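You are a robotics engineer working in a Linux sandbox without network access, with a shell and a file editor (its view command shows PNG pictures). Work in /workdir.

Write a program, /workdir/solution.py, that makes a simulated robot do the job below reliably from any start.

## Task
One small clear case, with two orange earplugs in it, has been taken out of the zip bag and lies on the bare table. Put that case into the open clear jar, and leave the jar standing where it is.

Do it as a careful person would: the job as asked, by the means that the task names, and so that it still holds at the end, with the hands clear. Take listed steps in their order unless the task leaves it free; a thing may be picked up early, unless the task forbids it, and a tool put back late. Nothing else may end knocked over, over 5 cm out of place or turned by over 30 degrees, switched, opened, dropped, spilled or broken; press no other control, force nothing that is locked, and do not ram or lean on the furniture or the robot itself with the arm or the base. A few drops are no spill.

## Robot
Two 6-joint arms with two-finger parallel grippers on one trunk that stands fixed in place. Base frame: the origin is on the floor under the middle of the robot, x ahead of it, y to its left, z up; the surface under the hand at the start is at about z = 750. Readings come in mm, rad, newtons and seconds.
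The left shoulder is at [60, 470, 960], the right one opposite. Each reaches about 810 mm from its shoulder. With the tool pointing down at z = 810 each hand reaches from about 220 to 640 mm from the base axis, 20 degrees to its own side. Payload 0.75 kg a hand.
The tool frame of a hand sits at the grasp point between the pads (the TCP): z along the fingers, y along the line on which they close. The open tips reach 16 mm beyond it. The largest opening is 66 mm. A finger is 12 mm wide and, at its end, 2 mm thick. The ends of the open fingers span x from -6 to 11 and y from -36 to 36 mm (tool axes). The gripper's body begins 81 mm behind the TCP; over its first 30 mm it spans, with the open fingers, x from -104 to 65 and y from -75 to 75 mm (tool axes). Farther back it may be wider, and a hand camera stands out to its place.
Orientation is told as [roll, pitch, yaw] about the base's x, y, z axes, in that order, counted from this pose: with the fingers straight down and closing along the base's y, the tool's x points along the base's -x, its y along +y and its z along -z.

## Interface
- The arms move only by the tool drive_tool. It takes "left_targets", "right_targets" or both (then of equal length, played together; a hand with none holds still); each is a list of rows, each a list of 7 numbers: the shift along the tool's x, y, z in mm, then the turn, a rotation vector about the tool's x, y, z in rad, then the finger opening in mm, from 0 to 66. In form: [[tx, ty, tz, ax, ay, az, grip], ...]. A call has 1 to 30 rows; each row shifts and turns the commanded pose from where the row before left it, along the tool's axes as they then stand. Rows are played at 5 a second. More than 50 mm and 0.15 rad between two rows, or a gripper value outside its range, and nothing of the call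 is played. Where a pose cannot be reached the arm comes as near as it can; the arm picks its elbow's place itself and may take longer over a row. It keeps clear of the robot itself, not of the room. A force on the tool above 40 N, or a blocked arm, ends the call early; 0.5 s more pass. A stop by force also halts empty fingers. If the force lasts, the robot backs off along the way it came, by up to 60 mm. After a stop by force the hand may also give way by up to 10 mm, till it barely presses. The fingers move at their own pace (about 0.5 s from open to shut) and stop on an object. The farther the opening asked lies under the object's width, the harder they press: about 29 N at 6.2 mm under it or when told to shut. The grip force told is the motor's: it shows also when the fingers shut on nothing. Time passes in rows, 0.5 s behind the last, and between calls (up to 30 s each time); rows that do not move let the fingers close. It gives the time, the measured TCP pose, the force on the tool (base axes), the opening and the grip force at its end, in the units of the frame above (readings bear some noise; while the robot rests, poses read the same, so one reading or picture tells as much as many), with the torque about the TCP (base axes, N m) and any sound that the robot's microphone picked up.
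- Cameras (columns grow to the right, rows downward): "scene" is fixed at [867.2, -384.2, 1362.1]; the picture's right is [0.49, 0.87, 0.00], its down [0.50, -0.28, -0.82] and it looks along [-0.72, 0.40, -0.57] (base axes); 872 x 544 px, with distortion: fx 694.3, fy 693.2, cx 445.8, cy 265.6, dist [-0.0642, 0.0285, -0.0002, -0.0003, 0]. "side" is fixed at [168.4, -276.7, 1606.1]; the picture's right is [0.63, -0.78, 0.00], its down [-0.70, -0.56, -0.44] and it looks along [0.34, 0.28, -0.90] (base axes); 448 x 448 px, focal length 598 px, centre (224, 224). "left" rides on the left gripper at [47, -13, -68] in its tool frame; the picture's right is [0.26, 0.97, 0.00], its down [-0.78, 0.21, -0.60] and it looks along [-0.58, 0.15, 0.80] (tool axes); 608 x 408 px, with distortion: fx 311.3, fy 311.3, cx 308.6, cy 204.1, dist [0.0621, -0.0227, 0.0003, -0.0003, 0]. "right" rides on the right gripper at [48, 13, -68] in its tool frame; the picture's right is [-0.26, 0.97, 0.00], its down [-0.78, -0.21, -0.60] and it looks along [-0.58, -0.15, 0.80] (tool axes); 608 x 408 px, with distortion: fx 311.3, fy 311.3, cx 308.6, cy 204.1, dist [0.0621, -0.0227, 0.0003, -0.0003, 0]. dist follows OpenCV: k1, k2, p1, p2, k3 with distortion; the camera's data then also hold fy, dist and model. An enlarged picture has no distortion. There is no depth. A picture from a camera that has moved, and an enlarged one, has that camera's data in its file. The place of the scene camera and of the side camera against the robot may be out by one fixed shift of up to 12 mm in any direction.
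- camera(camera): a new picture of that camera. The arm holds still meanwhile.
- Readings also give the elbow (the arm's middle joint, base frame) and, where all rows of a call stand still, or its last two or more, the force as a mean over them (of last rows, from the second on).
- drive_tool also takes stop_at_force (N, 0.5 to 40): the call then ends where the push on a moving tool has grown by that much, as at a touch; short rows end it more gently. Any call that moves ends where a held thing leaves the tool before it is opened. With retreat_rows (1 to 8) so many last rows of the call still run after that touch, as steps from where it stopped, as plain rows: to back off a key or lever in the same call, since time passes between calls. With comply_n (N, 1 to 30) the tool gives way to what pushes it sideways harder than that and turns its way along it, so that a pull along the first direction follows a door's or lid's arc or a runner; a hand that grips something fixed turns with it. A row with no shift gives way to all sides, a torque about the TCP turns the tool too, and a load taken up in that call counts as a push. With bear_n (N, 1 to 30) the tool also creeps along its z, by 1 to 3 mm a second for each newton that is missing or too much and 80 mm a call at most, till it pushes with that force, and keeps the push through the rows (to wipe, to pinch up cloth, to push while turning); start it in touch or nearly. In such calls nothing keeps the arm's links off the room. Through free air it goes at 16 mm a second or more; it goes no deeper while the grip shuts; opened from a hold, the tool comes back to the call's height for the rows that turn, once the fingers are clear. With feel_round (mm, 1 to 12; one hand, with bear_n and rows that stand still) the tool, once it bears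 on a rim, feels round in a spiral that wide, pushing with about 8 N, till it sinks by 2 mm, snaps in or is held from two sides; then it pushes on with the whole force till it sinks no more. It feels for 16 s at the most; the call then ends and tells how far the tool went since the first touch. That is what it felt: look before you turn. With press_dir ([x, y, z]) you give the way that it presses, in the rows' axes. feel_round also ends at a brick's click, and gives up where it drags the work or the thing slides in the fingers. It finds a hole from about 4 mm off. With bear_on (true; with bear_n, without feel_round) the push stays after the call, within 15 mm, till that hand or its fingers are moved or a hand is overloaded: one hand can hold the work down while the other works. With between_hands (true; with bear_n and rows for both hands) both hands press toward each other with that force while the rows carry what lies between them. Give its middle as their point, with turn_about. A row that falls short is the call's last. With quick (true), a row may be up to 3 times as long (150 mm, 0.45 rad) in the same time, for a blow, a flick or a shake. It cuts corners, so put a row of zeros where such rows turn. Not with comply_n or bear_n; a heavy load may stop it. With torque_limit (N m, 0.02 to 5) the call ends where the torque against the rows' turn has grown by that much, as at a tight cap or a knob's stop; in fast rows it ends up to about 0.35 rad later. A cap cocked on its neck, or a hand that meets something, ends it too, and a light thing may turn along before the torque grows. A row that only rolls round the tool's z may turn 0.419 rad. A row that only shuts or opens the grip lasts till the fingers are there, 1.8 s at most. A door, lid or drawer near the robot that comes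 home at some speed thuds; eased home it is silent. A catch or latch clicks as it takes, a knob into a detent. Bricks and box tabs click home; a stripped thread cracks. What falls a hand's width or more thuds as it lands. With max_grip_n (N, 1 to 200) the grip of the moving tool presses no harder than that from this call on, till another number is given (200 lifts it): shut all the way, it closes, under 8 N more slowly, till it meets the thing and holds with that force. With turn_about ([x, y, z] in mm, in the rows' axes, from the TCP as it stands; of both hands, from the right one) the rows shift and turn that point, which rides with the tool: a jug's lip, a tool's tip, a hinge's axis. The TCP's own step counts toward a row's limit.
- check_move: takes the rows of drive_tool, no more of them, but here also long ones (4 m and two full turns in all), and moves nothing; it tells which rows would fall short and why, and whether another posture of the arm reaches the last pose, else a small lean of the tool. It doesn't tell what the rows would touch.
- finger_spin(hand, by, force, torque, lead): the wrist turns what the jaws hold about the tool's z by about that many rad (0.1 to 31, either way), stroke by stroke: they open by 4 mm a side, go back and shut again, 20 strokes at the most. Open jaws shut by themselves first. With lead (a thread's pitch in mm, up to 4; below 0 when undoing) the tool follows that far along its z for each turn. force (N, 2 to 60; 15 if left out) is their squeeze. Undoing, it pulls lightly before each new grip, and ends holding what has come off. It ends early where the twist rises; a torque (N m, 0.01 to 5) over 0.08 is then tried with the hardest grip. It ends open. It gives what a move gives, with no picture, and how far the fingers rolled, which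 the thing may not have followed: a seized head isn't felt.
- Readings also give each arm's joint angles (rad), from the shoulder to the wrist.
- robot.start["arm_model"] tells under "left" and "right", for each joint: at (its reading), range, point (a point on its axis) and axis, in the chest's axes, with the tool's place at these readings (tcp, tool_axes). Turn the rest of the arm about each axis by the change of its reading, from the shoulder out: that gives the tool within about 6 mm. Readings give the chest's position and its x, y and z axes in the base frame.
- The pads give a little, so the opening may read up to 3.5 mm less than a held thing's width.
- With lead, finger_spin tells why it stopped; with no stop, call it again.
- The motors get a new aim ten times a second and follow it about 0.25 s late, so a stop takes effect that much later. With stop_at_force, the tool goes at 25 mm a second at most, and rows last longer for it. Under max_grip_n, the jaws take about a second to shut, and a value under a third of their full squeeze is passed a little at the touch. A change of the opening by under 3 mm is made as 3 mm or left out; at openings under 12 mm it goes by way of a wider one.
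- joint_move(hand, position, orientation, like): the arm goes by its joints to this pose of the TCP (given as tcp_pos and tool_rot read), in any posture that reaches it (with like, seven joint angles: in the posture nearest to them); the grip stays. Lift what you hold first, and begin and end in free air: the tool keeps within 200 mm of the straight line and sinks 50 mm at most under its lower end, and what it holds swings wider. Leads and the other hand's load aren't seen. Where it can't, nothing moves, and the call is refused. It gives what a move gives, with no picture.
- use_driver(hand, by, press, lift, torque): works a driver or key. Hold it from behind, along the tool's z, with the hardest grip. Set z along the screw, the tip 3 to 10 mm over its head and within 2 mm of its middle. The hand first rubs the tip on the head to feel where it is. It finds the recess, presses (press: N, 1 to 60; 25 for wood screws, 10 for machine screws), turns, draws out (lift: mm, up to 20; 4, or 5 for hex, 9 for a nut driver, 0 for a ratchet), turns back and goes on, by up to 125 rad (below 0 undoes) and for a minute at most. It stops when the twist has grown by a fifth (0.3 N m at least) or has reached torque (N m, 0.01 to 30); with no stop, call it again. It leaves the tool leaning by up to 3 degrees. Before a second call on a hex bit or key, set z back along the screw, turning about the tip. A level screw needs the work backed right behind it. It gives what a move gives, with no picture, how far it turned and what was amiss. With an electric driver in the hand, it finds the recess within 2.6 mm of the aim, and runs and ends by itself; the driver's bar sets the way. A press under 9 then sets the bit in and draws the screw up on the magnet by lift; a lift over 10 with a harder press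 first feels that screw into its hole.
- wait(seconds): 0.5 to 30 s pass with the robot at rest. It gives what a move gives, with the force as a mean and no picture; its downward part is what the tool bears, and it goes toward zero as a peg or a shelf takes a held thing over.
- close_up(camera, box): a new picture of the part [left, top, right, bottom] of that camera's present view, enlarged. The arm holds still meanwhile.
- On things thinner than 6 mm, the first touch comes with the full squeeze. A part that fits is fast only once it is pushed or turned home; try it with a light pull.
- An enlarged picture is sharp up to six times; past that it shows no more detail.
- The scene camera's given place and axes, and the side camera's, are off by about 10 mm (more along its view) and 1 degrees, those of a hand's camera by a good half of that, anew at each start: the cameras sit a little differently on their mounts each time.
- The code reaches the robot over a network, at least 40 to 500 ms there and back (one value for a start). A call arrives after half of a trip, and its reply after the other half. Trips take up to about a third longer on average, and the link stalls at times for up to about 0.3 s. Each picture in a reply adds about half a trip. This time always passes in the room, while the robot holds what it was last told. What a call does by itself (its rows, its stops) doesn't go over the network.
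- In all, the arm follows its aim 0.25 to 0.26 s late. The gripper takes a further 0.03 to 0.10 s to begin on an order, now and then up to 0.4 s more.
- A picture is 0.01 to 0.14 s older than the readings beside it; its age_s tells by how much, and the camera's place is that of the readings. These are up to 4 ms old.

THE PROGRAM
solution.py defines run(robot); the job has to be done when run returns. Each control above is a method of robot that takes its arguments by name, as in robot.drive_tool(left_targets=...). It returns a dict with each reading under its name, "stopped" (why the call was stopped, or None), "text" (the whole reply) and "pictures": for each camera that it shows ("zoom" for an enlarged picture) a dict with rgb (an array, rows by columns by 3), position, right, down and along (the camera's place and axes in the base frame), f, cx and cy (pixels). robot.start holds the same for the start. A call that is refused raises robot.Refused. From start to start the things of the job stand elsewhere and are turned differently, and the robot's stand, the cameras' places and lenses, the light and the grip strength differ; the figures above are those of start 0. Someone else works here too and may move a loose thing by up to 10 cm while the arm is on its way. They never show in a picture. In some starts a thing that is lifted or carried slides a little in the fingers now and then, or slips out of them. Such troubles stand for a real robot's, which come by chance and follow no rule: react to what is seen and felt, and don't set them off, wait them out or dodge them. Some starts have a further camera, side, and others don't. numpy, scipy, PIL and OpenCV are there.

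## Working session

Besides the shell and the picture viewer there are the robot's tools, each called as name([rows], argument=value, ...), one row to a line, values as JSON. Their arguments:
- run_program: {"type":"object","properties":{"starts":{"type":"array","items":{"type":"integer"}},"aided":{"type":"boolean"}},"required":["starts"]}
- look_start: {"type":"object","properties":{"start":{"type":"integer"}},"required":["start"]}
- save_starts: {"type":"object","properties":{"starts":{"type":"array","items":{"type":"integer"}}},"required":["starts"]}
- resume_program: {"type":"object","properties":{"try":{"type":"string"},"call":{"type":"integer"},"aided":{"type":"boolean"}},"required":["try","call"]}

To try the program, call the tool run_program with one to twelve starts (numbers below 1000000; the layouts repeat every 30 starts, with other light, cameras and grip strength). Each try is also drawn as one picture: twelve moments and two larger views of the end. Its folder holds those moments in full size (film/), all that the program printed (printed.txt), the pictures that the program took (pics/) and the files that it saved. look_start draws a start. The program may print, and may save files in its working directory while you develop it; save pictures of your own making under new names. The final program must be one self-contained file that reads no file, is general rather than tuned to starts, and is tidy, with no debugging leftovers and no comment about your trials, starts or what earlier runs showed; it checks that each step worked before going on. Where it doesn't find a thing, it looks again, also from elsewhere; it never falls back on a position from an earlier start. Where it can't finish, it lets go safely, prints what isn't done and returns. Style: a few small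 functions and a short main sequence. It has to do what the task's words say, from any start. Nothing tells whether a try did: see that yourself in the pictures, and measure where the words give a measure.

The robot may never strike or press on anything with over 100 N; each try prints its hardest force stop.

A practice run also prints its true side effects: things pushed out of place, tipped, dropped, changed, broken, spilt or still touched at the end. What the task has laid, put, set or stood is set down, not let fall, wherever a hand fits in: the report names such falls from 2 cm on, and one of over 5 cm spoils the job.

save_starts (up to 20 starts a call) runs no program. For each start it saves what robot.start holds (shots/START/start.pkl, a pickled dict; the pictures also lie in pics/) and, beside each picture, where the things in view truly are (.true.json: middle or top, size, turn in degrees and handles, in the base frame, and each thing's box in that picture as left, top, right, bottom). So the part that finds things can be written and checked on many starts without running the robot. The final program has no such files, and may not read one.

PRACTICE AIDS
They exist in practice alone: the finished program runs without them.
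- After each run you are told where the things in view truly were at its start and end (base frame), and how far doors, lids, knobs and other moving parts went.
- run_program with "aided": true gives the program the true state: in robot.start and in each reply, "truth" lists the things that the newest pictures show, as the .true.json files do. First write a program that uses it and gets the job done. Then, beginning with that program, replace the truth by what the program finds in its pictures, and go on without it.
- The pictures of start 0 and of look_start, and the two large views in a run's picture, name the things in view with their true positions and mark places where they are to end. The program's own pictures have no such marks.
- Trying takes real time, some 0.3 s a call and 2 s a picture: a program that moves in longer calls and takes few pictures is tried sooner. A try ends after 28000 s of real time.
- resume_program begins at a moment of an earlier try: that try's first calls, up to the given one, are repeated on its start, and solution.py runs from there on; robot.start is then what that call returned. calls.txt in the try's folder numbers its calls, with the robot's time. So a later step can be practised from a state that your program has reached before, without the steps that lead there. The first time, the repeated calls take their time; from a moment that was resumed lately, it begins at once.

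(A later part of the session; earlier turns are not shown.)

View /workdir/dev/m.png

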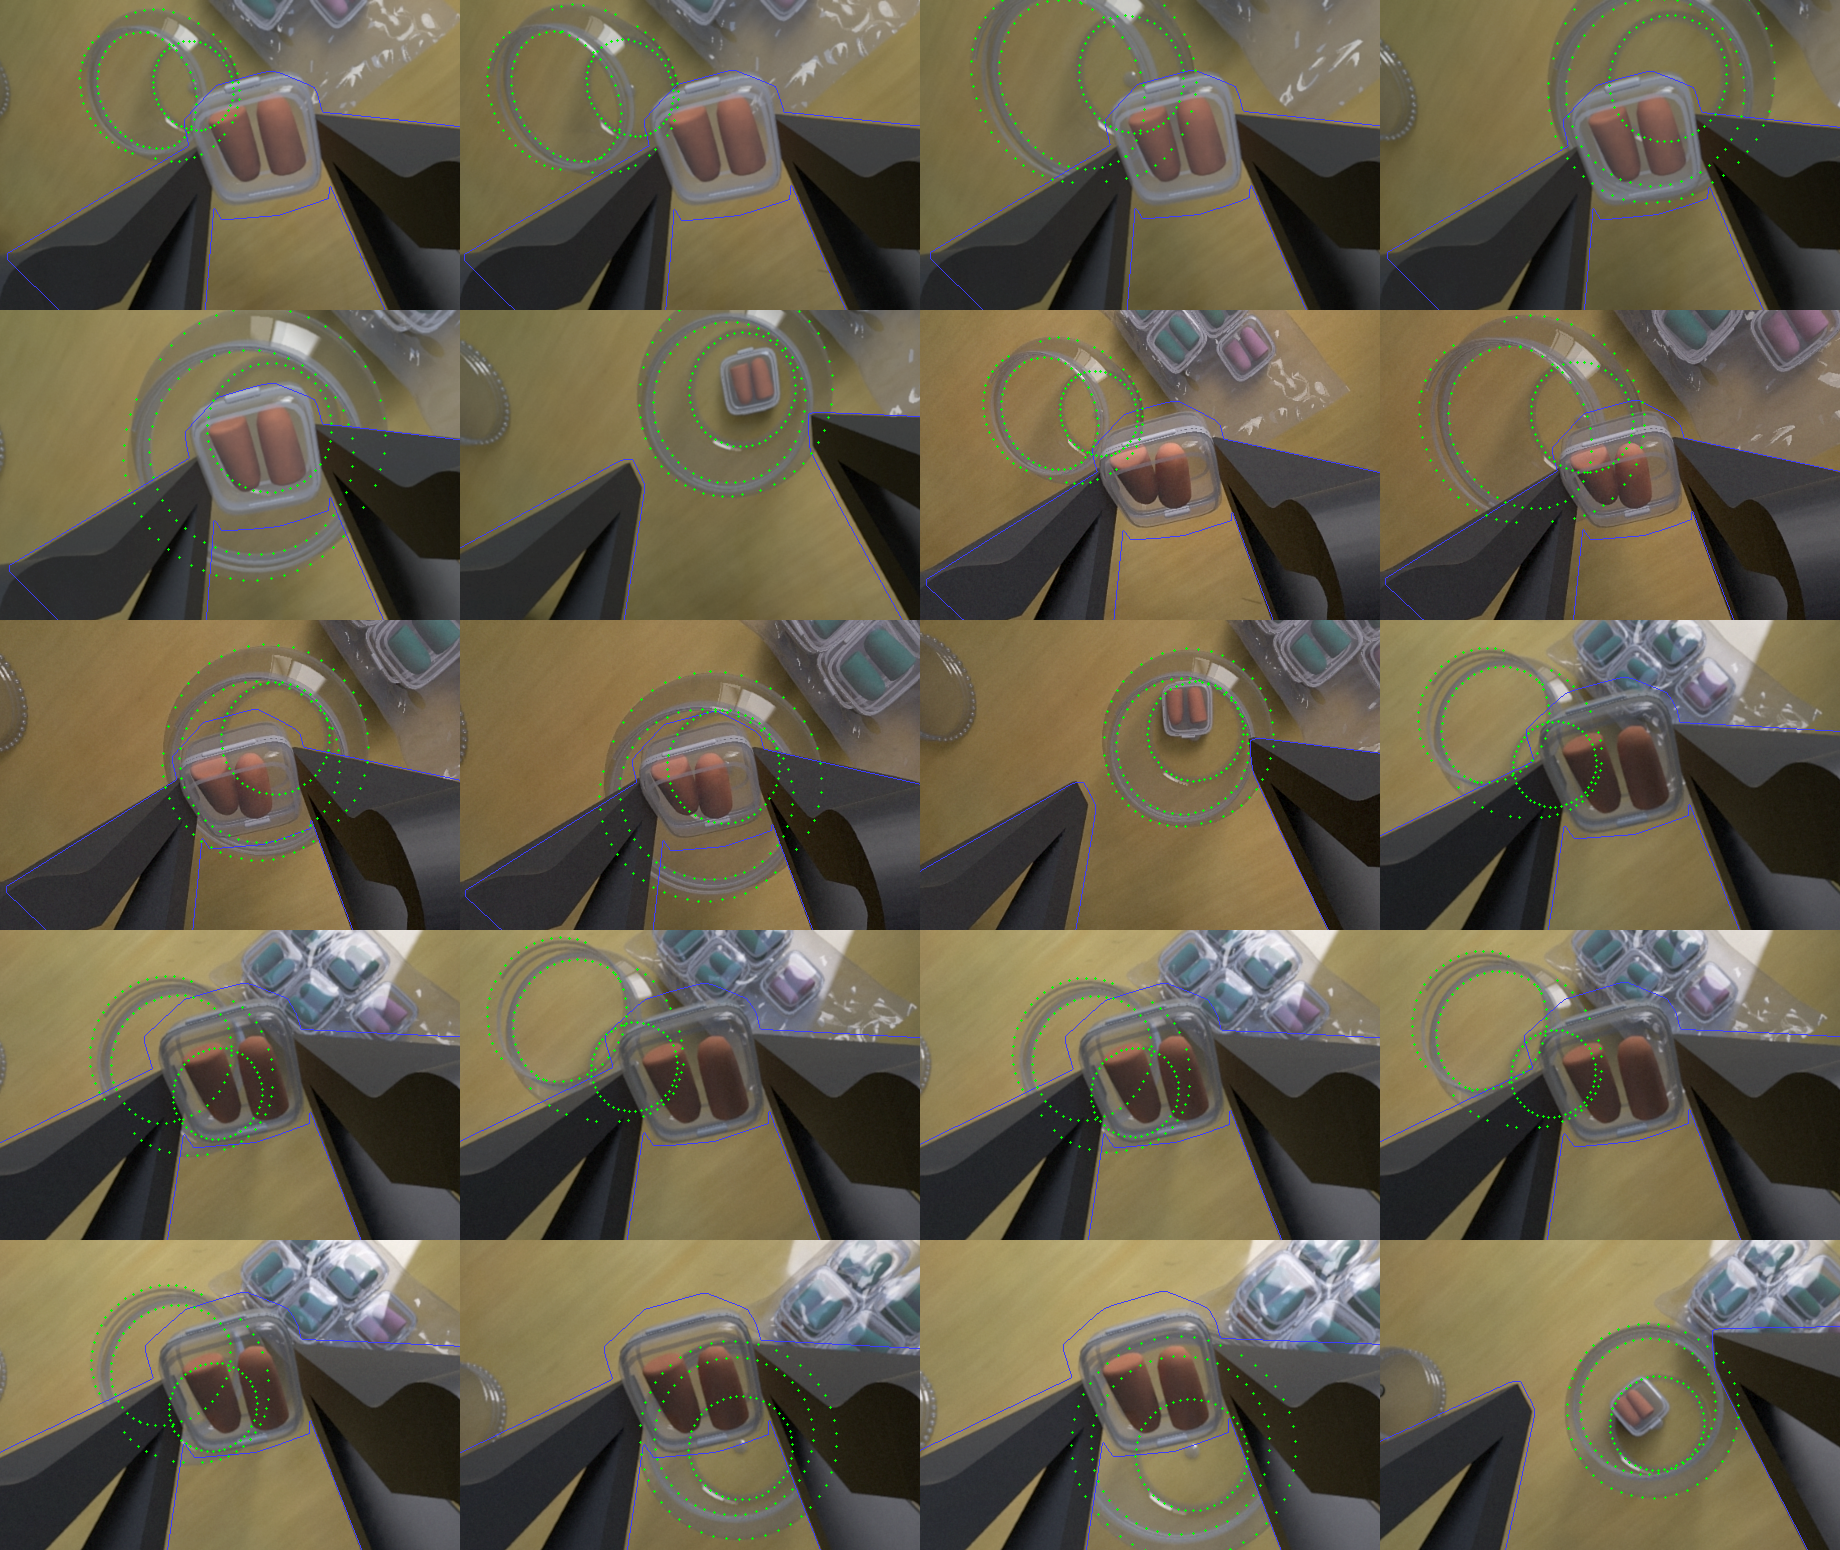

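```bash
cd /workdir/dev && cat main.py
```

```text
"""Put the loose earplug case into the open jar.

The fixed cameras give rough places. The hand camera, set against the fingers that it sees,
guides the last of each approach. Lengths are in mm, angles in rad.
"""
import cv2
import numpy as np
from scipy.ndimage import map_coordinates, maximum_filter
from scipy.spatial.transform import Rotation

TABLE = 750.
UP = np.array([0., 0., 1.])
FINGERS_DOWN = np.diag([-1., 1., -1.])
TIPS = np.array([0., 0., 16.])      # middle of the fingertips in the tool's axes
MAX_TWIST = 2.75                    # of the wrist, either way
MAX_STRETCH = 575.                  # shoulder to wrist; a straighter arm moves jerkily
OPEN, GRIP_N = 58., 20.

# Shapes as rings of (half width, height): the case's about its middle, the jar's from its rim.
CASE_MIDDLE, JAR_HEIGHT = 8., 100.
CASE_RINGS = ((15.8, -8), (17.8, 2), (15.8, 10))
JAR_RINGS = ((36.8, -14.5), (36, -5), (36.5, -99))
JAR_BELLY = ((40, -98), (44, -87), (48, -70), (49.8, -50), (49.5, -37), (45, -24))
CIRCLE = np.exp(2j * np.pi * np.arange(48) / 48)
SQUARE = CIRCLE / (abs(CIRCLE.real) ** 5 + abs(CIRCLE.imag) ** 5) ** .2

# Weights on log(R, G, B): clear plastic is greyer than the wood, the plugs are redder.
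GREY, RED, NOT_FINGER = (-.5, -.5, 1), (1, -1, 0), (1, 0, -.6)


# ---------------------------------------------------------------- pictures

def grid(*axes):
    return np.stack(np.meshgrid(*axes, indexing='ij'), -1).reshape(-1, len(axes))


def project(view, points):
    d = points - view['position']
    depth = np.maximum(d @ view['along'], 1.)
    x, y = d @ view['right'] / depth, d @ view['down'] / depth
    k1, k2 = view.get('dist', (0, 0))[:2]
    r2 = np.minimum(x * x + y * y, 2.)
    k = 1 + k1 * r2 + k2 * r2 * r2
    return np.stack([view['cx'] + view['f'] * x * k, view['cy'] + view.get('fy', view['f']) * y * k], -1)


def pixels_per_mm(view, point):
    return view['f'] / max((point - view['position']) @ view['along'], 50.)


def sight_line(view, point):
    """The step along the line of sight that goes 1 mm down."""
    ray = point - view['position']
    return ray / -ray[2]


def tint(view, weights, blur):
    """One colour feature of the picture; NaN where the hand or its load is in the way."""
    image = np.log(view['rgb'].astype(np.float32) + 12) @ np.float32(weights)
    return np.where(view.get('hidden', False), np.nan, cv2.GaussianBlur(image, (0, 0), max(blur, .7)))


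def sample(image, uv):
    return map_coordinates(image, [uv[..., 1], uv[..., 0]], order=1, cval=np.nan)


def vote(contrast, full):
    """Mean evidence along a contour, from -1 to 1; unseen points abstain."""
    return np.nan_to_num(np.tanh(contrast / full)).mean(-1)


def normals(uv):
    along = np.gradient(uv, axis=-2)
    return along[..., ::-1] * [-1, 1] / (np.linalg.norm(along, axis=-1, keepdims=True) + 1e-9)


def outline(rings):
    """Silhouette points of a stack of projected rings, and their outward normals."""
    rings = np.stack(rings)
    out = normals(rings[len(rings) // 2])
    return np.take_along_axis(rings, (rings * out).sum(-1).argmax(0)[None, ..., None], 0)[0], out


def climb(score, best, spans, rounds=4, steps=5):
    """Search ever finer grids about best, along the rows of spans."""
    offsets = grid(*[np.linspace(-1, 1, steps)] * len(spans)) @ np.array(spans)
    for k in range(rounds):
        tries = best + offsets / 2 ** k
        scores = score(tries)
        best = tries[scores.argmax()]
    return best, scores.max()


def finger_edges(width, side, back):
    """A finger's four long edges in the tool's axes, at these distances back from its tip."""
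    near, far = 4.9 + .2 * back, -4.9 - .356 * back
    inner, outer = width / 2 + .094 * back, width / 2 + 2 + np.minimum(.445 * back, 23)
    return np.array([np.c_[x, side * y, TIPS[2] - back]
                     for x, y in ((near, outer), (near, inner), (far, inner), (far, outer))])


def fit_mount(view, pos, rot, width):
    """How far the hand camera sits from its given place (tool axes), from the fingers' outlines."""
    lines = []
    for side in (-1, 1):
        edges = finger_edges(width, side, np.linspace(0, 30, 8))
        end = np.linspace(edges[1, 0], edges[2, 0], 10)[1:-1]
        lines += [line[::side] for line in (edges[0, ::-1], end, edges[2])]
    lines = np.array(lines) @ rot.T + pos
    axes, shift = np.array([view['right'], view['down'], 2 * view['along']]), np.zeros(3)
    for span, blur, rounds, steps in ((15, 4, 1, 21), (2, 1.5, 4, 5)):
        image = tint(view, NOT_FINGER, blur)

        def score(shifts):
            uv = project(view, lines - shifts[:, None, None])
            out = 1.5 * blur * normals(uv)
            return vote(sample(image, uv + out) - sample(image, uv - out), .3).mean(-1)

        shift, quality = climb(score, shift, span * axes, rounds, steps)
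    return quality, rot.T @ shift


def shadow_of(view, solids):
    """The pixels that these convex solids cover."""
    mask = np.zeros(view['rgb'].shape[:2], np.uint8)
    for corners in solids:
        uv = project(view, np.linspace(corners[None], corners[:, None], 6).reshape(-1, 3))
        cv2.fillConvexPoly(mask, cv2.convexHull(np.clip(uv, -3000, 3000).astype(np.int32)), 1)
    return cv2.dilate(mask, np.ones((7, 7))) > 0


# ---------------------------------------------------------------- finding the case and the jar

def case_points(view, poses, flat, height):
    """Pixels of points of the case (complex x + iy, height) for poses of x, y, z, yaw."""
    xy = poses[:, :1] + 1j * poses[:, 1:2] + np.exp(1j * poses[:, 3:4]) * flat
    return project(view, np.stack(np.broadcast_arrays(xy.real, xy.imag, poses[:, 2:3] + height), -1))


def case_score(view, grey, red, scale, poses):
    """How much it looks like a grey square on bare wood with two orange plugs along its x."""
    uv, out = outline([case_points(view, poses, half * SQUARE, z) for half, z in CASE_RINGS])
    wall = sample(grey, uv - max(1, .9 * scale) * out)
    edge = vote(wall - sample(grey, uv + max(1.5, 1.2 * scale) * out), .25)
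    length = np.linspace(-7, 7, 5)
    plugs = case_points(view, poses, np.r_[length + 6j, length - 6j], 0)
    around = np.ma.masked_invalid(sample(red, uv + 3 * scale * out)).mean(1, keepdims=True).filled(np.nan)
    walls = np.ma.masked_invalid(wall).mean(1, keepdims=True).filled(np.nan)
    orange = vote(np.minimum(sample(red, plugs) - around, walls - sample(grey, plugs)), .2)
    gap = vote(sample(red, plugs) - sample(red, case_points(view, poses, np.r_[length, length], 0)), .2)
    return edge.clip(0) ** .7 * orange.clip(0) ** .3 + .1 * gap


def find_case(view, near, radius, depth=18.):
    """The case's x, y, z and yaw within radius of near, or None."""
    steps = np.arange(-radius, radius + 1, 4.)
    spots = near[:3] + grid(steps, steps, [0])
    scale = pixels_per_mm(view, near[:3])
    grey, red = tint(view, GREY, .4 * scale), tint(view, RED, .8 * scale)
    top = sample(tint(view, RED, 2 * scale), project(view, spots)).reshape(len(steps), -1)
    top = np.nan_to_num(top, nan=np.nanmedian(red))
    blob = cv2.GaussianBlur(top, (0, 0), 2) - cv2.GaussianBlur(top, (0, 0), 6)
    peaks = np.flatnonzero((blob == maximum_filter(blob, 7)) & (blob > .02))
    fits = []

    def score(poses):
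        return case_score(view, grey, red, scale, poses)

    for spot in [near[:3], *spots[peaks[np.argsort(-blob.flat[peaks])][:6]]]:
        axes = np.eye(4)
        axes[2, :3] = sight_line(view, spot)
        shifts = np.arange(-6, 7, 2.)
        tries = np.r_[spot, 0] + grid(shifts, shifts, np.linspace(-depth, depth, 5), np.arange(12) * np.pi / 12) @ axes
        fits.append(climb(score, tries[score(tries).argmax()], axes * np.c_[[2, 2, depth / 3, .15]]))
    pose, quality = max(fits, key=lambda fit: fit[1])
    note('case', pose, quality, view)  # DBG
    return pose if quality > .45 else None


def jar_points(view, poses, radius, height):
    """Pixels of a ring of the jar for poses of its rim's x, y, z and the offset of its foot."""
    xy = poses[:, :1] + 1j * poses[:, 1:2] - (poses[:, 3:4] + 1j * poses[:, 4:5]) * height / JAR_HEIGHT
    xy = xy + radius * CIRCLE
    return project(view, np.stack(np.broadcast_arrays(xy.real, xy.imag, poses[:, 2:3] + height), -1))


def jar_score(view, grey, gap, poses):
    """How much the neck, the thread, the foot and the belly's outline show."""
    contrasts = []
    for ring in JAR_RINGS:
        uv = jar_points(view, poses, *ring)
        out = gap * normals(uv)
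        outer, inner = sample(grey, uv + out), sample(grey, uv - out)
        contrasts.append(sample(grey, uv) - (outer + inner) / 2 - .3 * abs(outer - inner))
    uv, out = outline([jar_points(view, poses, *ring) for ring in JAR_BELLY])
    contrasts.append(sample(grey, uv - .6 * gap * out) - sample(grey, uv + .6 * gap * out))
    weights = np.array([.35, .15, .25, .25])
    seen = weights @ np.isfinite(contrasts).mean(-1)
    return weights @ vote(np.array(contrasts), .06) / (.75 * seen + .25)


def find_jar(view, near, radius, depth=18.):
    """The middle of the jar's rim within radius of near, or None."""
    scale, axes = pixels_per_mm(view, near), np.eye(5)
    axes[2, :3] = sight_line(view, near)
    steps = np.arange(-radius, radius + 1, 4.)
    tries = np.r_[near, 0, 0] + grid(steps, steps, [0] if scale < 1 else [-.6 * depth, 0, .6 * depth]) @ axes[:3]
    grey = tint(view, GREY, 1.3 * scale)
    size = np.array(grey.shape[::-1])
    tries = tries[(abs(project(view, tries[:, :3]) - size / 2) < size / 2).all(1)]
    if not len(tries):
        return None
    scores = np.concatenate([jar_score(view, grey, max(2.5, 5 * scale), part)
                             for part in np.array_split(tries, len(tries) // 2000 + 1)])
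    grey, fits = tint(view, GREY, .6 * scale), []
    for _ in range(4):
        pose = tries[scores.argmax()]
        scores[np.hypot(*(tries - pose)[:, :2].T) < 10] = -1
        fits.append(climb(lambda poses: jar_score(view, grey, max(2, 3.5 * scale), poses),
                          pose, axes * np.c_[[2, 2, depth / 3, 3, 3]], 5, 3))
    pose, quality = max(fits, key=lambda fit: fit[1])
    note('jar', pose, quality, view)  # DBG
    return pose[:3] if quality > .36 else None


# ---------------------------------------------------------------- the arm

def tool_rotation(yaw, lean=0.):
    """Fingers down, leaned about their closing line, then turned about the vertical."""
    return Rotation.from_euler('yz', [lean, yaw]).as_matrix() @ FINGERS_DOWN


class Arm:
    """One arm, with where it is (pos, rot) and where it was told to be (aim_pos, aim_rot)."""

    def __init__(self, robot, name):
        self.robot, self.name, self.sign = robot, name, 1 if name == 'left' else -1
        self.shoulder = np.add(robot.start['arm_model'][name]['point'][1], robot.start['chest position'])
        self.read(robot.start)
        self.aim_pos, self.aim_rot, self.opening = self.pos, self.rot, OPEN
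        self.mount = fit_mount(robot.start['pictures'][name], self.pos, self.rot, self.width)
        self.load = None

    def read(self, reply):
        self.pos = np.array(reply[self.name + '_tcp_pos'], float)
        self.rot = Rotation.from_euler('xyz', reply[self.name + '_tool_rot']).as_matrix() @ FINGERS_DOWN
        self.width = reply[self.name + '_grip_width']

    def bearing(self, pos):
        return np.arctan2(pos[1] - self.shoulder[1], pos[0] - self.shoulder[0])

    def stretch(self, pos, rot):
        return np.linalg.norm(pos - 200 * rot[:, 2] - self.shoulder)

    def split(self, pos, rot):
        """A pose as place, swing from the vertical and wrist twist, in which paths are straight."""
        axis = np.cross(-UP, rot[:, 2])
        swing = axis * np.arccos(np.clip(-rot[2, 2], -1, 1)) / max(np.linalg.norm(axis), 1e-9)
        flat = Rotation.from_rotvec(-swing).as_matrix() @ rot @ FINGERS_DOWN
        twist = np.arctan2(flat[1, 0], flat[0, 0]) - self.bearing(pos - 200 * rot[:, 2])
        return np.r_[pos, swing, (twist + np.pi) % (2 * np.pi) - np.pi]

    def join(self, parts):
        pos, swing = parts[:3], Rotation.from_rotvec(parts[3:6]).as_matrix()
        return pos, swing @ tool_rotation(parts[6] + self.bearing(pos + 200 * swing[:, 2]))

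    def move(self, pos=None, rot=None, opening=None, step=30., **options):
        """Go to a pose in rows of at most step mm. False if the arm was stopped or fell short."""
        self.opening = self.opening if opening is None else opening
        start = self.split(self.aim_pos, self.aim_rot)
        change = self.split(self.aim_pos if pos is None else pos, self.aim_rot if rot is None else rot) - start
        travel = np.linalg.norm(change[:3])
        turn = np.linalg.norm(change[3:6]) + abs(change[6]) + travel / 250
        count, rows = int(np.ceil(max(1, travel / step, turn / .135))), []
        for k in range(1, count + 1):
            pos, rot = self.join(start + change * k / count)
            rows.append(np.r_[self.aim_rot.T @ (pos - self.aim_pos),
                              Rotation.from_matrix(self.aim_rot.T @ rot).as_rotvec(), self.opening].tolist())
            self.aim_pos, self.aim_rot = pos, rot
        for k in range(0, count, 30):
            reply = self.robot.drive_tool(**{self.name + '_targets': rows[k:k + 30]}, **options)
            self.read(reply)
            note('move', self.aim_pos, self.aim_rot, reply)  # DBG
            if reply['stopped'] or 'out of reach' in reply['text']:
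                self.aim_pos, self.aim_rot = self.pos, self.rot
                return False
        return True

    def creep(self, pos, rot=None, step=6.):
        """A short slow move that makes up for how far the soft arm stands off its aim."""
        return self.move(self.aim_pos + pos - self.pos, rot, step=step)

    def rise(self):
        """Straight up, till the whole hand is well above the jar."""
        missing = TABLE + JAR_HEIGHT + 60 - self.pos[2]
        return missing < 5 or self.move(self.aim_pos + (missing + 10) * UP, step=15)

    def holds(self):
        return self.load is not None and self.width > 12

    def look(self):
        """A hand camera picture, its place set right and the fingers and their load masked."""
        view = dict(self.robot.camera(camera=self.name)['pictures'][self.name])
        if self.width > OPEN - 3:
            self.mount = max(self.mount, fit_mount(view, self.pos, self.rot, self.width), key=lambda fit: fit[0])
        view['position'] = view['position'] + self.rot @ self.mount[1]
        solids = [finger_edges(self.width, side, np.array([0, 52.])).reshape(-1, 3) for side in (-1, 1)]
        solids += [self.load] if self.holds() else []
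        view['hidden'] = shadow_of(view, [solid @ self.rot.T + self.pos for solid in solids])
        view['tool'] = (self.pos, self.rot, self.mount)  # DBG
        return view


# ---------------------------------------------------------------- planning

def hand_points():
    """Points on the fingers, the rail and the two camera housings, in the tool's axes."""
    fingers = [finger_edges(OPEN, side, np.arange(0, 80, 8.)).reshape(-1, 3) for side in (-1, 1)]
    plates = [grid(np.linspace(*xs, 4), np.linspace(-y, y, 7), [z])
              for xs, y, z in (((-26, 26), 75, -81), ((35, 65), 25, -62), ((-118, -30), 25, -81))]
    return np.vstack(fingers), np.vstack(plates)


def jar_gap(points, jar):
    z = points[:, 2] - TABLE
    sideways = np.hypot(*(points - jar)[:, :2].T) - np.interp(z, [0, 30, 65, 85], [40, 48, 50, 39])
    return np.hypot(sideways.clip(0), (z - JAR_HEIGHT).clip(0)).min()


def grasp_point(case, rot):
    """The TCP's place with the tips just above the table, either side of the case."""
    return case[:3] + (4 + 5 * abs(rot[2, 0]) - CASE_MIDDLE) * UP - rot @ TIPS


def plan_grasp(arm, case, jar):
    """The tool rotation that takes the case by two sides, within reach and clear of the jar."""
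    fingers, body = hand_points()

    def cost(quarter, lean):
        rot = tool_rotation(case[3] + quarter * np.pi / 2, lean)
        pos = grasp_point(np.r_[case[:2], TABLE + CASE_MIDDLE], rot)
        twist, stretch = abs(arm.split(pos, rot)[6]), arm.stretch(pos + 50 * UP, rot)
        hand, bulk = np.vstack([fingers, body]) @ rot.T + pos, body @ rot.T + pos
        gap = min(jar_gap(hand + height * UP, jar) for height in (0, 25, 50))
        headroom = (bulk[:, 2] - np.where(bulk[:, 0] < 220, TABLE + 70, TABLE)).min()
        limits = 1000 * (twist > MAX_TWIST) + 200 * (gap < 12) + 200 * (headroom < 25) + 100 * (stretch > MAX_STRETCH + 20)
        margins = 2 * max(0, 40 - gap) + max(0, 55 - headroom) + max(0, stretch - MAX_STRETCH + 15)
        return limits + margins + 20 * abs(lean) + 15 * (quarter % 2) - 2 * twist

    quarter, lean = min(grid(range(4), np.radians(np.arange(-40, 41, 5))), key=lambda choice: cost(*choice))
    note('plan', quarter, np.degrees(lean), cost(quarter, lean))  # DBG
    return tool_rotation(case[3] + quarter * np.pi / 2, lean)


def plan_look_down(arm, point):
    """The least lean that reaches the point, with the camera on the far side where it looks down."""
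    twist = np.copysign(MAX_TWIST, arm.split(arm.aim_pos, arm.aim_rot)[6])
    for lean in np.radians(np.arange(46)):
        rot = tool_rotation(arm.bearing(point) + twist, lean)
        if arm.stretch(point, rot) < MAX_STRETCH:
            break
    return rot


# ---------------------------------------------------------------- the job

def search(arm, find, height):
    """Look for a thing with the fixed cameras, then with the hand camera from place to place."""
    for name in ('side', 'scene'):
        if name in arm.robot.start['pictures']:
            view = arm.robot.camera(camera=name)['pictures'][name]
            found = find(view, np.array([500, 0, height]), 400)
            if found is not None:
                found[:3] += (found[2] - height) * sight_line(view, found[:3])
                return found
    for x, y in ((520, 100), (400, 100), (400, 280), (520, 280), (600, 100), (480, -60)):
        spot = np.array([x, arm.sign * y, height])
        rot = plan_look_down(arm, spot + 100 * UP)
        arm.move(spot - rot @ [-15, 40 * arm.sign, 1020 - height], rot)
        found = find(arm.look(), spot, 160)
        if found is not None:
            return found
    return None


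def pick(arm, case, jar):
    """Close in on the case with a look at each step, grip it and lift it."""
    for _ in range(4):
        rot = plan_grasp(arm, case, jar)
        arm.move(grasp_point(case, rot) - rot @ [-15, 0, 150], rot, OPEN)
        told, case = case, find_case(arm.look(), case, 140)
        if case is None:
            return False
        replanned = plan_grasp(arm, case, jar)
        if np.hypot(*(case - told)[:2]) < 35 and Rotation.from_matrix(rot.T @ replanned).magnitude() < .5:
            break
    rot, heights = replanned, [65, 26]
    for _ in range(6):
        goal = grasp_point(case, rot) + heights[0] * UP
        if not arm.creep(goal, rot, step=12 if heights[0] > 30 else 6):
            return False
        told, case = case, find_case(arm.look(), case, 40, 9.)
        if case is None or np.linalg.norm((case - told)[:3]) > 20:
            return False
        rot = Rotation.from_rotvec(((case[3] - told[3] + np.pi / 4) % (np.pi / 2) - np.pi / 4) * UP).as_matrix() @ rot
        if len(heights) == 1 and np.hypot(*(grasp_point(case, rot) - arm.pos)[:2]) < 7:
            break
        heights = heights[-1:]
    goal = grasp_point(case, rot)
    for _ in range(3):
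        arm.creep(goal, rot, step=4)
        if np.linalg.norm(goal - arm.pos) < 3.5:
            break
    note('low', arm.look())  # DBG
    arm.move(opening=0, max_grip_n=GRIP_N)
    if not 30 < arm.width < 41:
        return False
    arm.load = grid([-20, 20], [-20, 20], [-10, 12]) @ tool_rotation(case[3]).T @ arm.rot + (case[:3] - arm.pos) @ arm.rot * [1, 0, 1]
    note('held', arm.look())  # DBG
    arm.move(arm.aim_pos + 50 * UP, step=8)
    return arm.rise() and arm.holds()


def sight_jar(arm, jar):
    """From beside it, where the hand camera sees all of it, measure where the jar is."""
    for _ in range(4):
        rot = plan_look_down(arm, jar + 45 * UP)
        arm.move(jar - rot @ [8, 85 * arm.sign, 100], rot)
        told, jar = jar, find_jar(arm.look(), jar, 60)
        if jar is None or np.linalg.norm(jar - told) < 20:
            return jar
    return None


def put(arm, jar):
    """Bring the case into the jar's mouth, as deep as the fingers fit, and let go."""
    rot = arm.aim_rot
    for goal in (lambda: jar - rot @ [0, 40 * arm.sign, 70], lambda: jar + 45 * UP):
        if not (arm.creep(goal(), step=10) and arm.holds()):
            return False
        jar = find_jar(arm.look(), jar, 12, 3.)
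        if jar is None:
            return False
    for height in (30, 15):
        if not (arm.creep(jar + height * UP, step=4) and arm.holds()):
            return False
    note('release', arm.look())  # DBG
    arm.move(opening=arm.width + 7)
    arm.load = None
    arm.move(opening=25)
    arm.move(arm.aim_pos + 60 * UP - 20 * rot[:, 2], step=10)
    return True


def lies_in_jar(arm, jar):
    """Whether orange shows on the jar's floor."""
    arm.move(opening=OPEN)
    view = arm.look()
    floor = jar + grid(*[np.arange(-32, 33, 4.)] * 2, [12 - JAR_HEIGHT])
    floor = floor[np.hypot(*(floor - jar)[:, :2].T) <= 32]
    red = sample(tint(view, RED, 2 * pixels_per_mm(view, floor[0])), project(view, floor))
    red = red[np.isfinite(red)]
    note('injar', len(red), np.percentile(red, [20, 50, 95]) if len(red) else None, view)  # DBG
    return len(red) > 40 and np.percentile(red, 95) - np.percentile(red, 20) > .15


def run(robot):
    arms = [Arm(robot, name) for name in ('left', 'right')]
    for arm in arms:
        arm.move(np.array([300, 380 * arm.sign, 1080.]), tool_rotation(0), step=45)
    arm = arms[1]
    for _ in range(6):
        jar = search(arm, find_jar, TABLE + JAR_HEIGHT)
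        if jar is None:
            continue
        if not arm.holds():
            arm.load = None
            case = search(arm, find_case, TABLE + CASE_MIDDLE)
            if case is None:
                continue
            if not pick(arm, case, jar):
                arm.move(opening=OPEN)
                arm.rise()
                continue
        jar = sight_jar(arm, jar)
        if jar is not None and put(arm, jar) and lies_in_jar(arm, jar):
            print('The case is in the jar.')
            return
        arm.rise()
    print('Not done.')
```

```bash
cd /workdir/dev && cat jfit.py; cat trailer.py; cat build.sh; cat show.py; cat t12.py; cat t13.py; cat common.py; ls; ls ../runs
```

```text
from show import *
from t13 import views
from main import project,sample,vote,normals,outline,tint,GREY,CIRCLE,pixels_per_mm,sight_line,grid
import hv,time
def climb(score,best,spans,rounds=14,n=250):
    random=np.random.default_rng(0);spans=np.array(spans,float);spread=spans.T@spans
    for _ in range(rounds):
        tries=random.multivariate_normal(best,spread,n)
        top=tries[np.argsort(-score(tries))[:n//10]]
        spread=.8*(top-best).T@(top-best)/len(top)+.2*spread
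        best=top.mean(0)
    return best,score(best[None])[0]
def pts(view,poses,r,h):
    flat=r*CIRCLE;tilt=poses[:,3:4]+1j*poses[:,4:5]
    xy=poses[:,:1]+1j*poses[:,1:2]+flat+tilt*h
    return project(view,np.stack([xy.real,xy.imag,poses[:,2:3]+h-(flat*tilt.conj()).real],-1))
G0=dict(r1=34.7,h1=-15.,r2=34.7,h2=-6.,rn=36.8,hn=-14.5,rf=36.5,hf=-99.,b0=40,b1=44,b2=48,b3=49.8,b4=49.5,b5=45,rt=36.)
def contours(view,poses,G):
    rings=np.stack([pts(view,poses,G['r1'],G['h1']),pts(view,poses,G['r2'],G['h2'])])
    out=normals(rings[0]);ap=np.take_along_axis(rings,(rings*out).sum(-1).argmin(0)[None,...,None],0)[0]
    belly=outline([pts(view,poses,G[k],h) for k,h in(('b0',-98),('b1',-87),('b2',-70),('b3',-50),('b4',-37),('b5',-24),('rt',0))])
    neck=pts(view,poses,G['rn'],G['hn']);foot=pts(view,poses,G['rf'],G['hf'])
    return (ap,out),belly,(neck,normals(neck)),(foot,normals(foot))
def terms(view,grey,s,poses,G):
    (ap,o1),(be,o2),(ne,o3),(fo,o4)=contours(view,poses,G)
    g=max(1.2,1.2*s)
    def ridge(uv,o,gap):
        a,b=sample(grey,uv+gap*o),sample(grey,uv-gap*o)
        return sample(grey,uv)-(a+b)/2-.3*abs(a-b)
    return np.array([(sample(grey,ap+g*o1)-sample(grey,ap-g*o1))/.3,(sample(grey,be-g*o2)-sample(grey,be+g*o2))/.1,ridge(ne,o3,max(2,3*s))/.25,ridge(fo,o4,max(2,2*s))/.12])
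W=np.array([.35,.25,.15,.25])
def score(view,grey,s,poses,G=G0):
    c=terms(view,grey,s,poses,G);seen=W@np.isfinite(c).mean(-1)
    return W@vote(c,1)/(.6*seen+.4)-(poses[:,3:]**2).sum(1)*2
def fit(v,near,G=G0,seeds=None):
    s=pixels_per_mm(v,near);axes=np.eye(5);axes[2,:3]=sight_line(v,near)
    st=np.arange(-21,22,3.)
    tries=np.r_[near,0,0]+grid(st,st,np.arange(-18,19,6.))@axes[:3]
    sc=score(v,tint(v,GREY,1.2*s),2*s,tries,G)
    grey=tint(v,GREY,.5*s);fits=[]
    for _ in range(3):
        p=tries[sc.argmax()];sc[np.linalg.norm(tries-p,axis=1)<9]=-1
        fits.append(climb(lambda q:score(v,grey,s,q,G),p,axes*np.c_[[2,2,5,.05,.05]]))
    fits.sort(key=lambda f:-f[1]);return fits,grey,s
def dataset():
    D=[]
    for run,J in(('008_start120',(505,-48)),('008_start129',(505,-48)),('008_start139',(605,-48))):
        for tag in('jar','release','injar'):
            for p,v in views(run,tag)[:7]:
                v=dict(v)
                if tag!='injar':
                    T,R,_=v['tool'];v['hidden']=M.shadow_of(v,[M.finger_edges(35,sd,np.array([0,52.])).reshape(-1,3)@R.T+T for sd in(-1,1)]+[np.c_[(19*M.SQUARE).real,(19*M.SQUARE).imag,np.tile([5,20.],24)][::3]@R.T+T])
                D.append((run[-3:]+tag,v,np.r_[J,850.]))
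    return D
if __name__=='__main__':
    ims=[]
    for name,v,J in dataset():
        t0=time.time();fits,grey,s=fit(v,J);p=fits[0][0]
        print(name,(p[:3]-J).round(1),np.degrees(p[3:]).round(1),[round(float(f[1]),2) for f in fits],[round(f[0][2]-850) for f in fits],vote(terms(v,grey,s,p[None],G0),1).ravel().round(2),round(time.time()-t0,1))
        c=contours(v,p[None],G0);ims.append(draw(v,np.vstack([c[0][0],c[1][0],c[3][0]]))[:310,60:520])
    mont(ims,4,'m.png')


import pickle
LOG = []
def note(tag, *a):
    LOG.append((tag, a))
    r = lambda x: np.round(np.asarray(x, float), 2).tolist()
    if tag in ('case', 'jar'): s = f'{tag} {r(a[0])} q={a[1]:.2f}'
    elif tag == 'move':
        n = 'left' if np.linalg.norm(np.subtract(a[2]['left_tcp_pos'], a[0])) < np.linalg.norm(np.subtract(a[2]['right_tcp_pos'], a[0])) else 'right'
        extra = [l for l in a[2]['text'].split('\n') if not l.startswith(('left', 'right', 'chest', 'time'))]
        s = f"move t={a[2]['time']} {np.round(a[0])} off={np.round(a[2][n+'_tcp_pos']-a[0],1)} w={a[2][n+'_grip_width']} F={a[2][n+'_ft_force']} {a[2]['stopped'] or ''} {extra or ''}"
    elif tag in ('plan', 'injar'): s = f'{tag} {[x for x in a if not isinstance(x, dict)]}'
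    else: s = tag + ' ' + ' '.join(str(x) for x in a if not isinstance(x, dict))
    open('trace.txt', 'a').write(s + '\n')
_run = run
def run(robot):
    try: _run(robot)
    finally: pickle.dump(LOG, open('log.pkl', 'wb'))
#!/bin/sh
cd /workdir/dev
if [ "$1" = final ]; then grep -v '# DBG$' main.py > ../solution.py; else cat main.py trailer.py > ../solution.py; fi
import sys
from common import *
import main as M
def draw(v,pts,k=1,g=.8):
    im=cv2.resize((255*(v['rgb']/255)**g).astype(np.uint8),None,fx=k,fy=k,interpolation=cv2.INTER_CUBIC)
    if 'hidden' in v:
        h=cv2.resize(v['hidden'].astype(np.uint8),None,fx=k,fy=k)
        c,_=cv2.findContours(h,cv2.RETR_LIST,cv2.CHAIN_APPROX_NONE);cv2.drawContours(im,c,-1,(60,60,255),1)
    for u in pts.reshape(-1,2):
        if np.isfinite(u).all() and abs(u).max()<5000: cv2.circle(im,(int((u[0]+.5)*k),int((u[1]+.5)*k)),1,(0,255,0),-1)
    return im
def overlay(tag,p,v):
    if tag=='case': return M.outline([M.case_points(v,p[None],h*M.SQUARE,z) for h,z in M.CASE_RINGS])[0]
    if tag=='jar': return np.vstack([M.jar_points(v,p[None],*r) for r in (M.JAR_RINGS[0],M.JAR_RINGS[2])]+[M.outline([M.jar_points(v,p[None],*r) for r in M.JAR_BELLY])[0]])
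    return np.zeros((0,2))
def frames(run,tags=None):
    out=[]
    for n,(tag,a) in enumerate(runlog(run)):
        vs=[x for x in a if isinstance(x,dict) and 'hidden' in x]
        if not vs or (tags and tag not in tags): continue
        v=vs[0];im=draw(v,overlay(tag,a[0],v))[:310,40:520].copy()
        cv2.putText(im,f'{run[-6:]} {n} {tag}'+(f' {a[1]:.2f} z{a[0][2]:.0f}' if tag in('case','jar') else ''),(5,300),0,.55,(255,255,255),1)
        out.append(im)
    return out
if __name__=='__main__':
    tags=sys.argv[1].split(',') if sys.argv[1]!='all' else None
    mont([im for r in sys.argv[2:] for im in frames(r,tags)],4,'m.png')
from common import *
import main as M, time
last=[None]
def note(tag,*a): last[0]=a
M.note=note
class R: pass
for i in range(40):
    s,t=load(i)
    J=np.array([x for x in t if x['name']=='knobbed jar'][0]['centre'])
    C=min([x for x in t if x['name']=='earplug case'],key=lambda x:x['centre'][0]+1000*(x['centre'][1]>200))
    line=f'{i:2d}'
    for cam in('scene','side'):
        v=s['pictures'][cam];t0=time.time()
        M.find_case(v,np.array([500,0,758.]),400);p,q=last[0][:2];e=p[:2]-C['centre'][:2]
        line+=f' | C {e[0]:4.0f} {e[1]:4.0f} {p[2]-758:4.0f} y{(np.degrees(p[3])-C["yaw"])%180-90:4.0f} q{q:5.2f} {time.time()-t0:.1f}s';t0=time.time()
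        M.find_jar(v,np.array([500,0,850.]),400);p,q=last[0][:2];e=p[:2]-J[:2]
        line+=f' J {e[0]:4.0f} {e[1]:4.0f} {p[2]-850:4.0f} q{q:5.2f} {time.time()-t0:.1f}s'
    r=R();r.start=s;a=M.Arm(r,'right')
    M.plan_grasp(a,np.r_[C['centre'][:2],758,np.radians(C['yaw']+90)],J)
    print(line,np.round(last[0]),a.mount[0].round(2))
from show import *
ims=[]
def norm(x,lo,hi): return (255*np.clip((x-lo)/(hi-lo),0,1)).astype(np.uint8)
def views(run,tag): return [(a[0],[x for x in a if isinstance(x,dict)][0]) for t,a in runlog(run) if t==tag and any(isinstance(x,dict) and 'hidden' in x for x in a)]
if __name__=='__main__':
  for run,tag,n in(('008_start129','jar',1),('008_start129','injar',0),('008_start120','jar',1),('008_start139','jar',1)):
        v=dict(views(run,tag)[n][1]);del v['hidden']
        x0=80 if tag=='jar' else 200
        g=M.tint(v,M.GREY,1)[:220,x0:x0+300];l=M.tint(v,(.33,.33,.33),1)[:220,x0:x0+300]
        ims+=[(255*(v['rgb'][:220,x0:x0+300]/255)**.8).astype(np.uint8),norm(g,np.percentile(g,1),np.percentile(g,1)+.6),norm(l,np.median(l)-.5,np.median(l)+.5)]
  mont(ims,3,'m.png',scale=2)
import pickle, json, glob, os, numpy as np, cv2
def load(i):
    s=pickle.load(open(f'/workdir/shots/{i}/start.pkl','rb'))
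    things=[]
    for f in sorted(glob.glob(f'/workdir/shots/{i}/pics/*.true.json')):
        for t in json.load(open(f))['things']:
            if not any(u['name']==t['name'] and u['centre']==t['centre'] for u in things): things.append(t)
    return s,things
def mont(ims,cols,fn,gain=1.0,gamma=1.0,scale=1):
    h=max(i.shape[0] for i in ims); w=max(i.shape[1] for i in ims)
    rows=(len(ims)+cols-1)//cols
    M=np.zeros((rows*h,cols*w,3),np.uint8)
    for k,i in enumerate(ims):
        if i.ndim==2: i=np.dstack([i]*3)
        M[k//cols*h:k//cols*h+i.shape[0],k%cols*w:k%cols*w+i.shape[1]]=i
    M=(255*np.clip(M/255*gain,0,1)**gamma).astype(np.uint8)
    if scale!=1: M=cv2.resize(M,None,fx=scale,fy=scale,interpolation=cv2.INTER_AREA if scale<1 else cv2.INTER_CUBIC)
    cv2.imwrite(fn,M[...,::-1])
def runlog(name):
    d=(glob.glob(f'/workdir/runs/{name}') or glob.glob(f'/workdir/runs/{name}*'))[0]
    return pickle.load(open(d+'/log.pkl','rb'))
def pics(name,tags):
    return [list(r['pictures'].values())[0] for t,r in runlog(name) if t in tags]
build.sh
cal.pkl
common.py
depth.py
fing.py
fing2.py
fitshape.py
hv.py
jfit.py
kin.py
lib.py
m.png
m2.png
m_scene.png
m_side.png
main.py
motion.py
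show.py
t1.py
t10.py
t11.py
t12.py
t13.py
t2.py
t3.py
t4.py
t4b.py
t5.py
t6.py
t7.py
t8.py
t9.py
trailer.py
vis.py
003_start3
004_start3
005_start3
006_start3
007_start1
007_start15
007_start19
007_start24
007_start29
007_start9
008_start120
008_start129
008_start139
```

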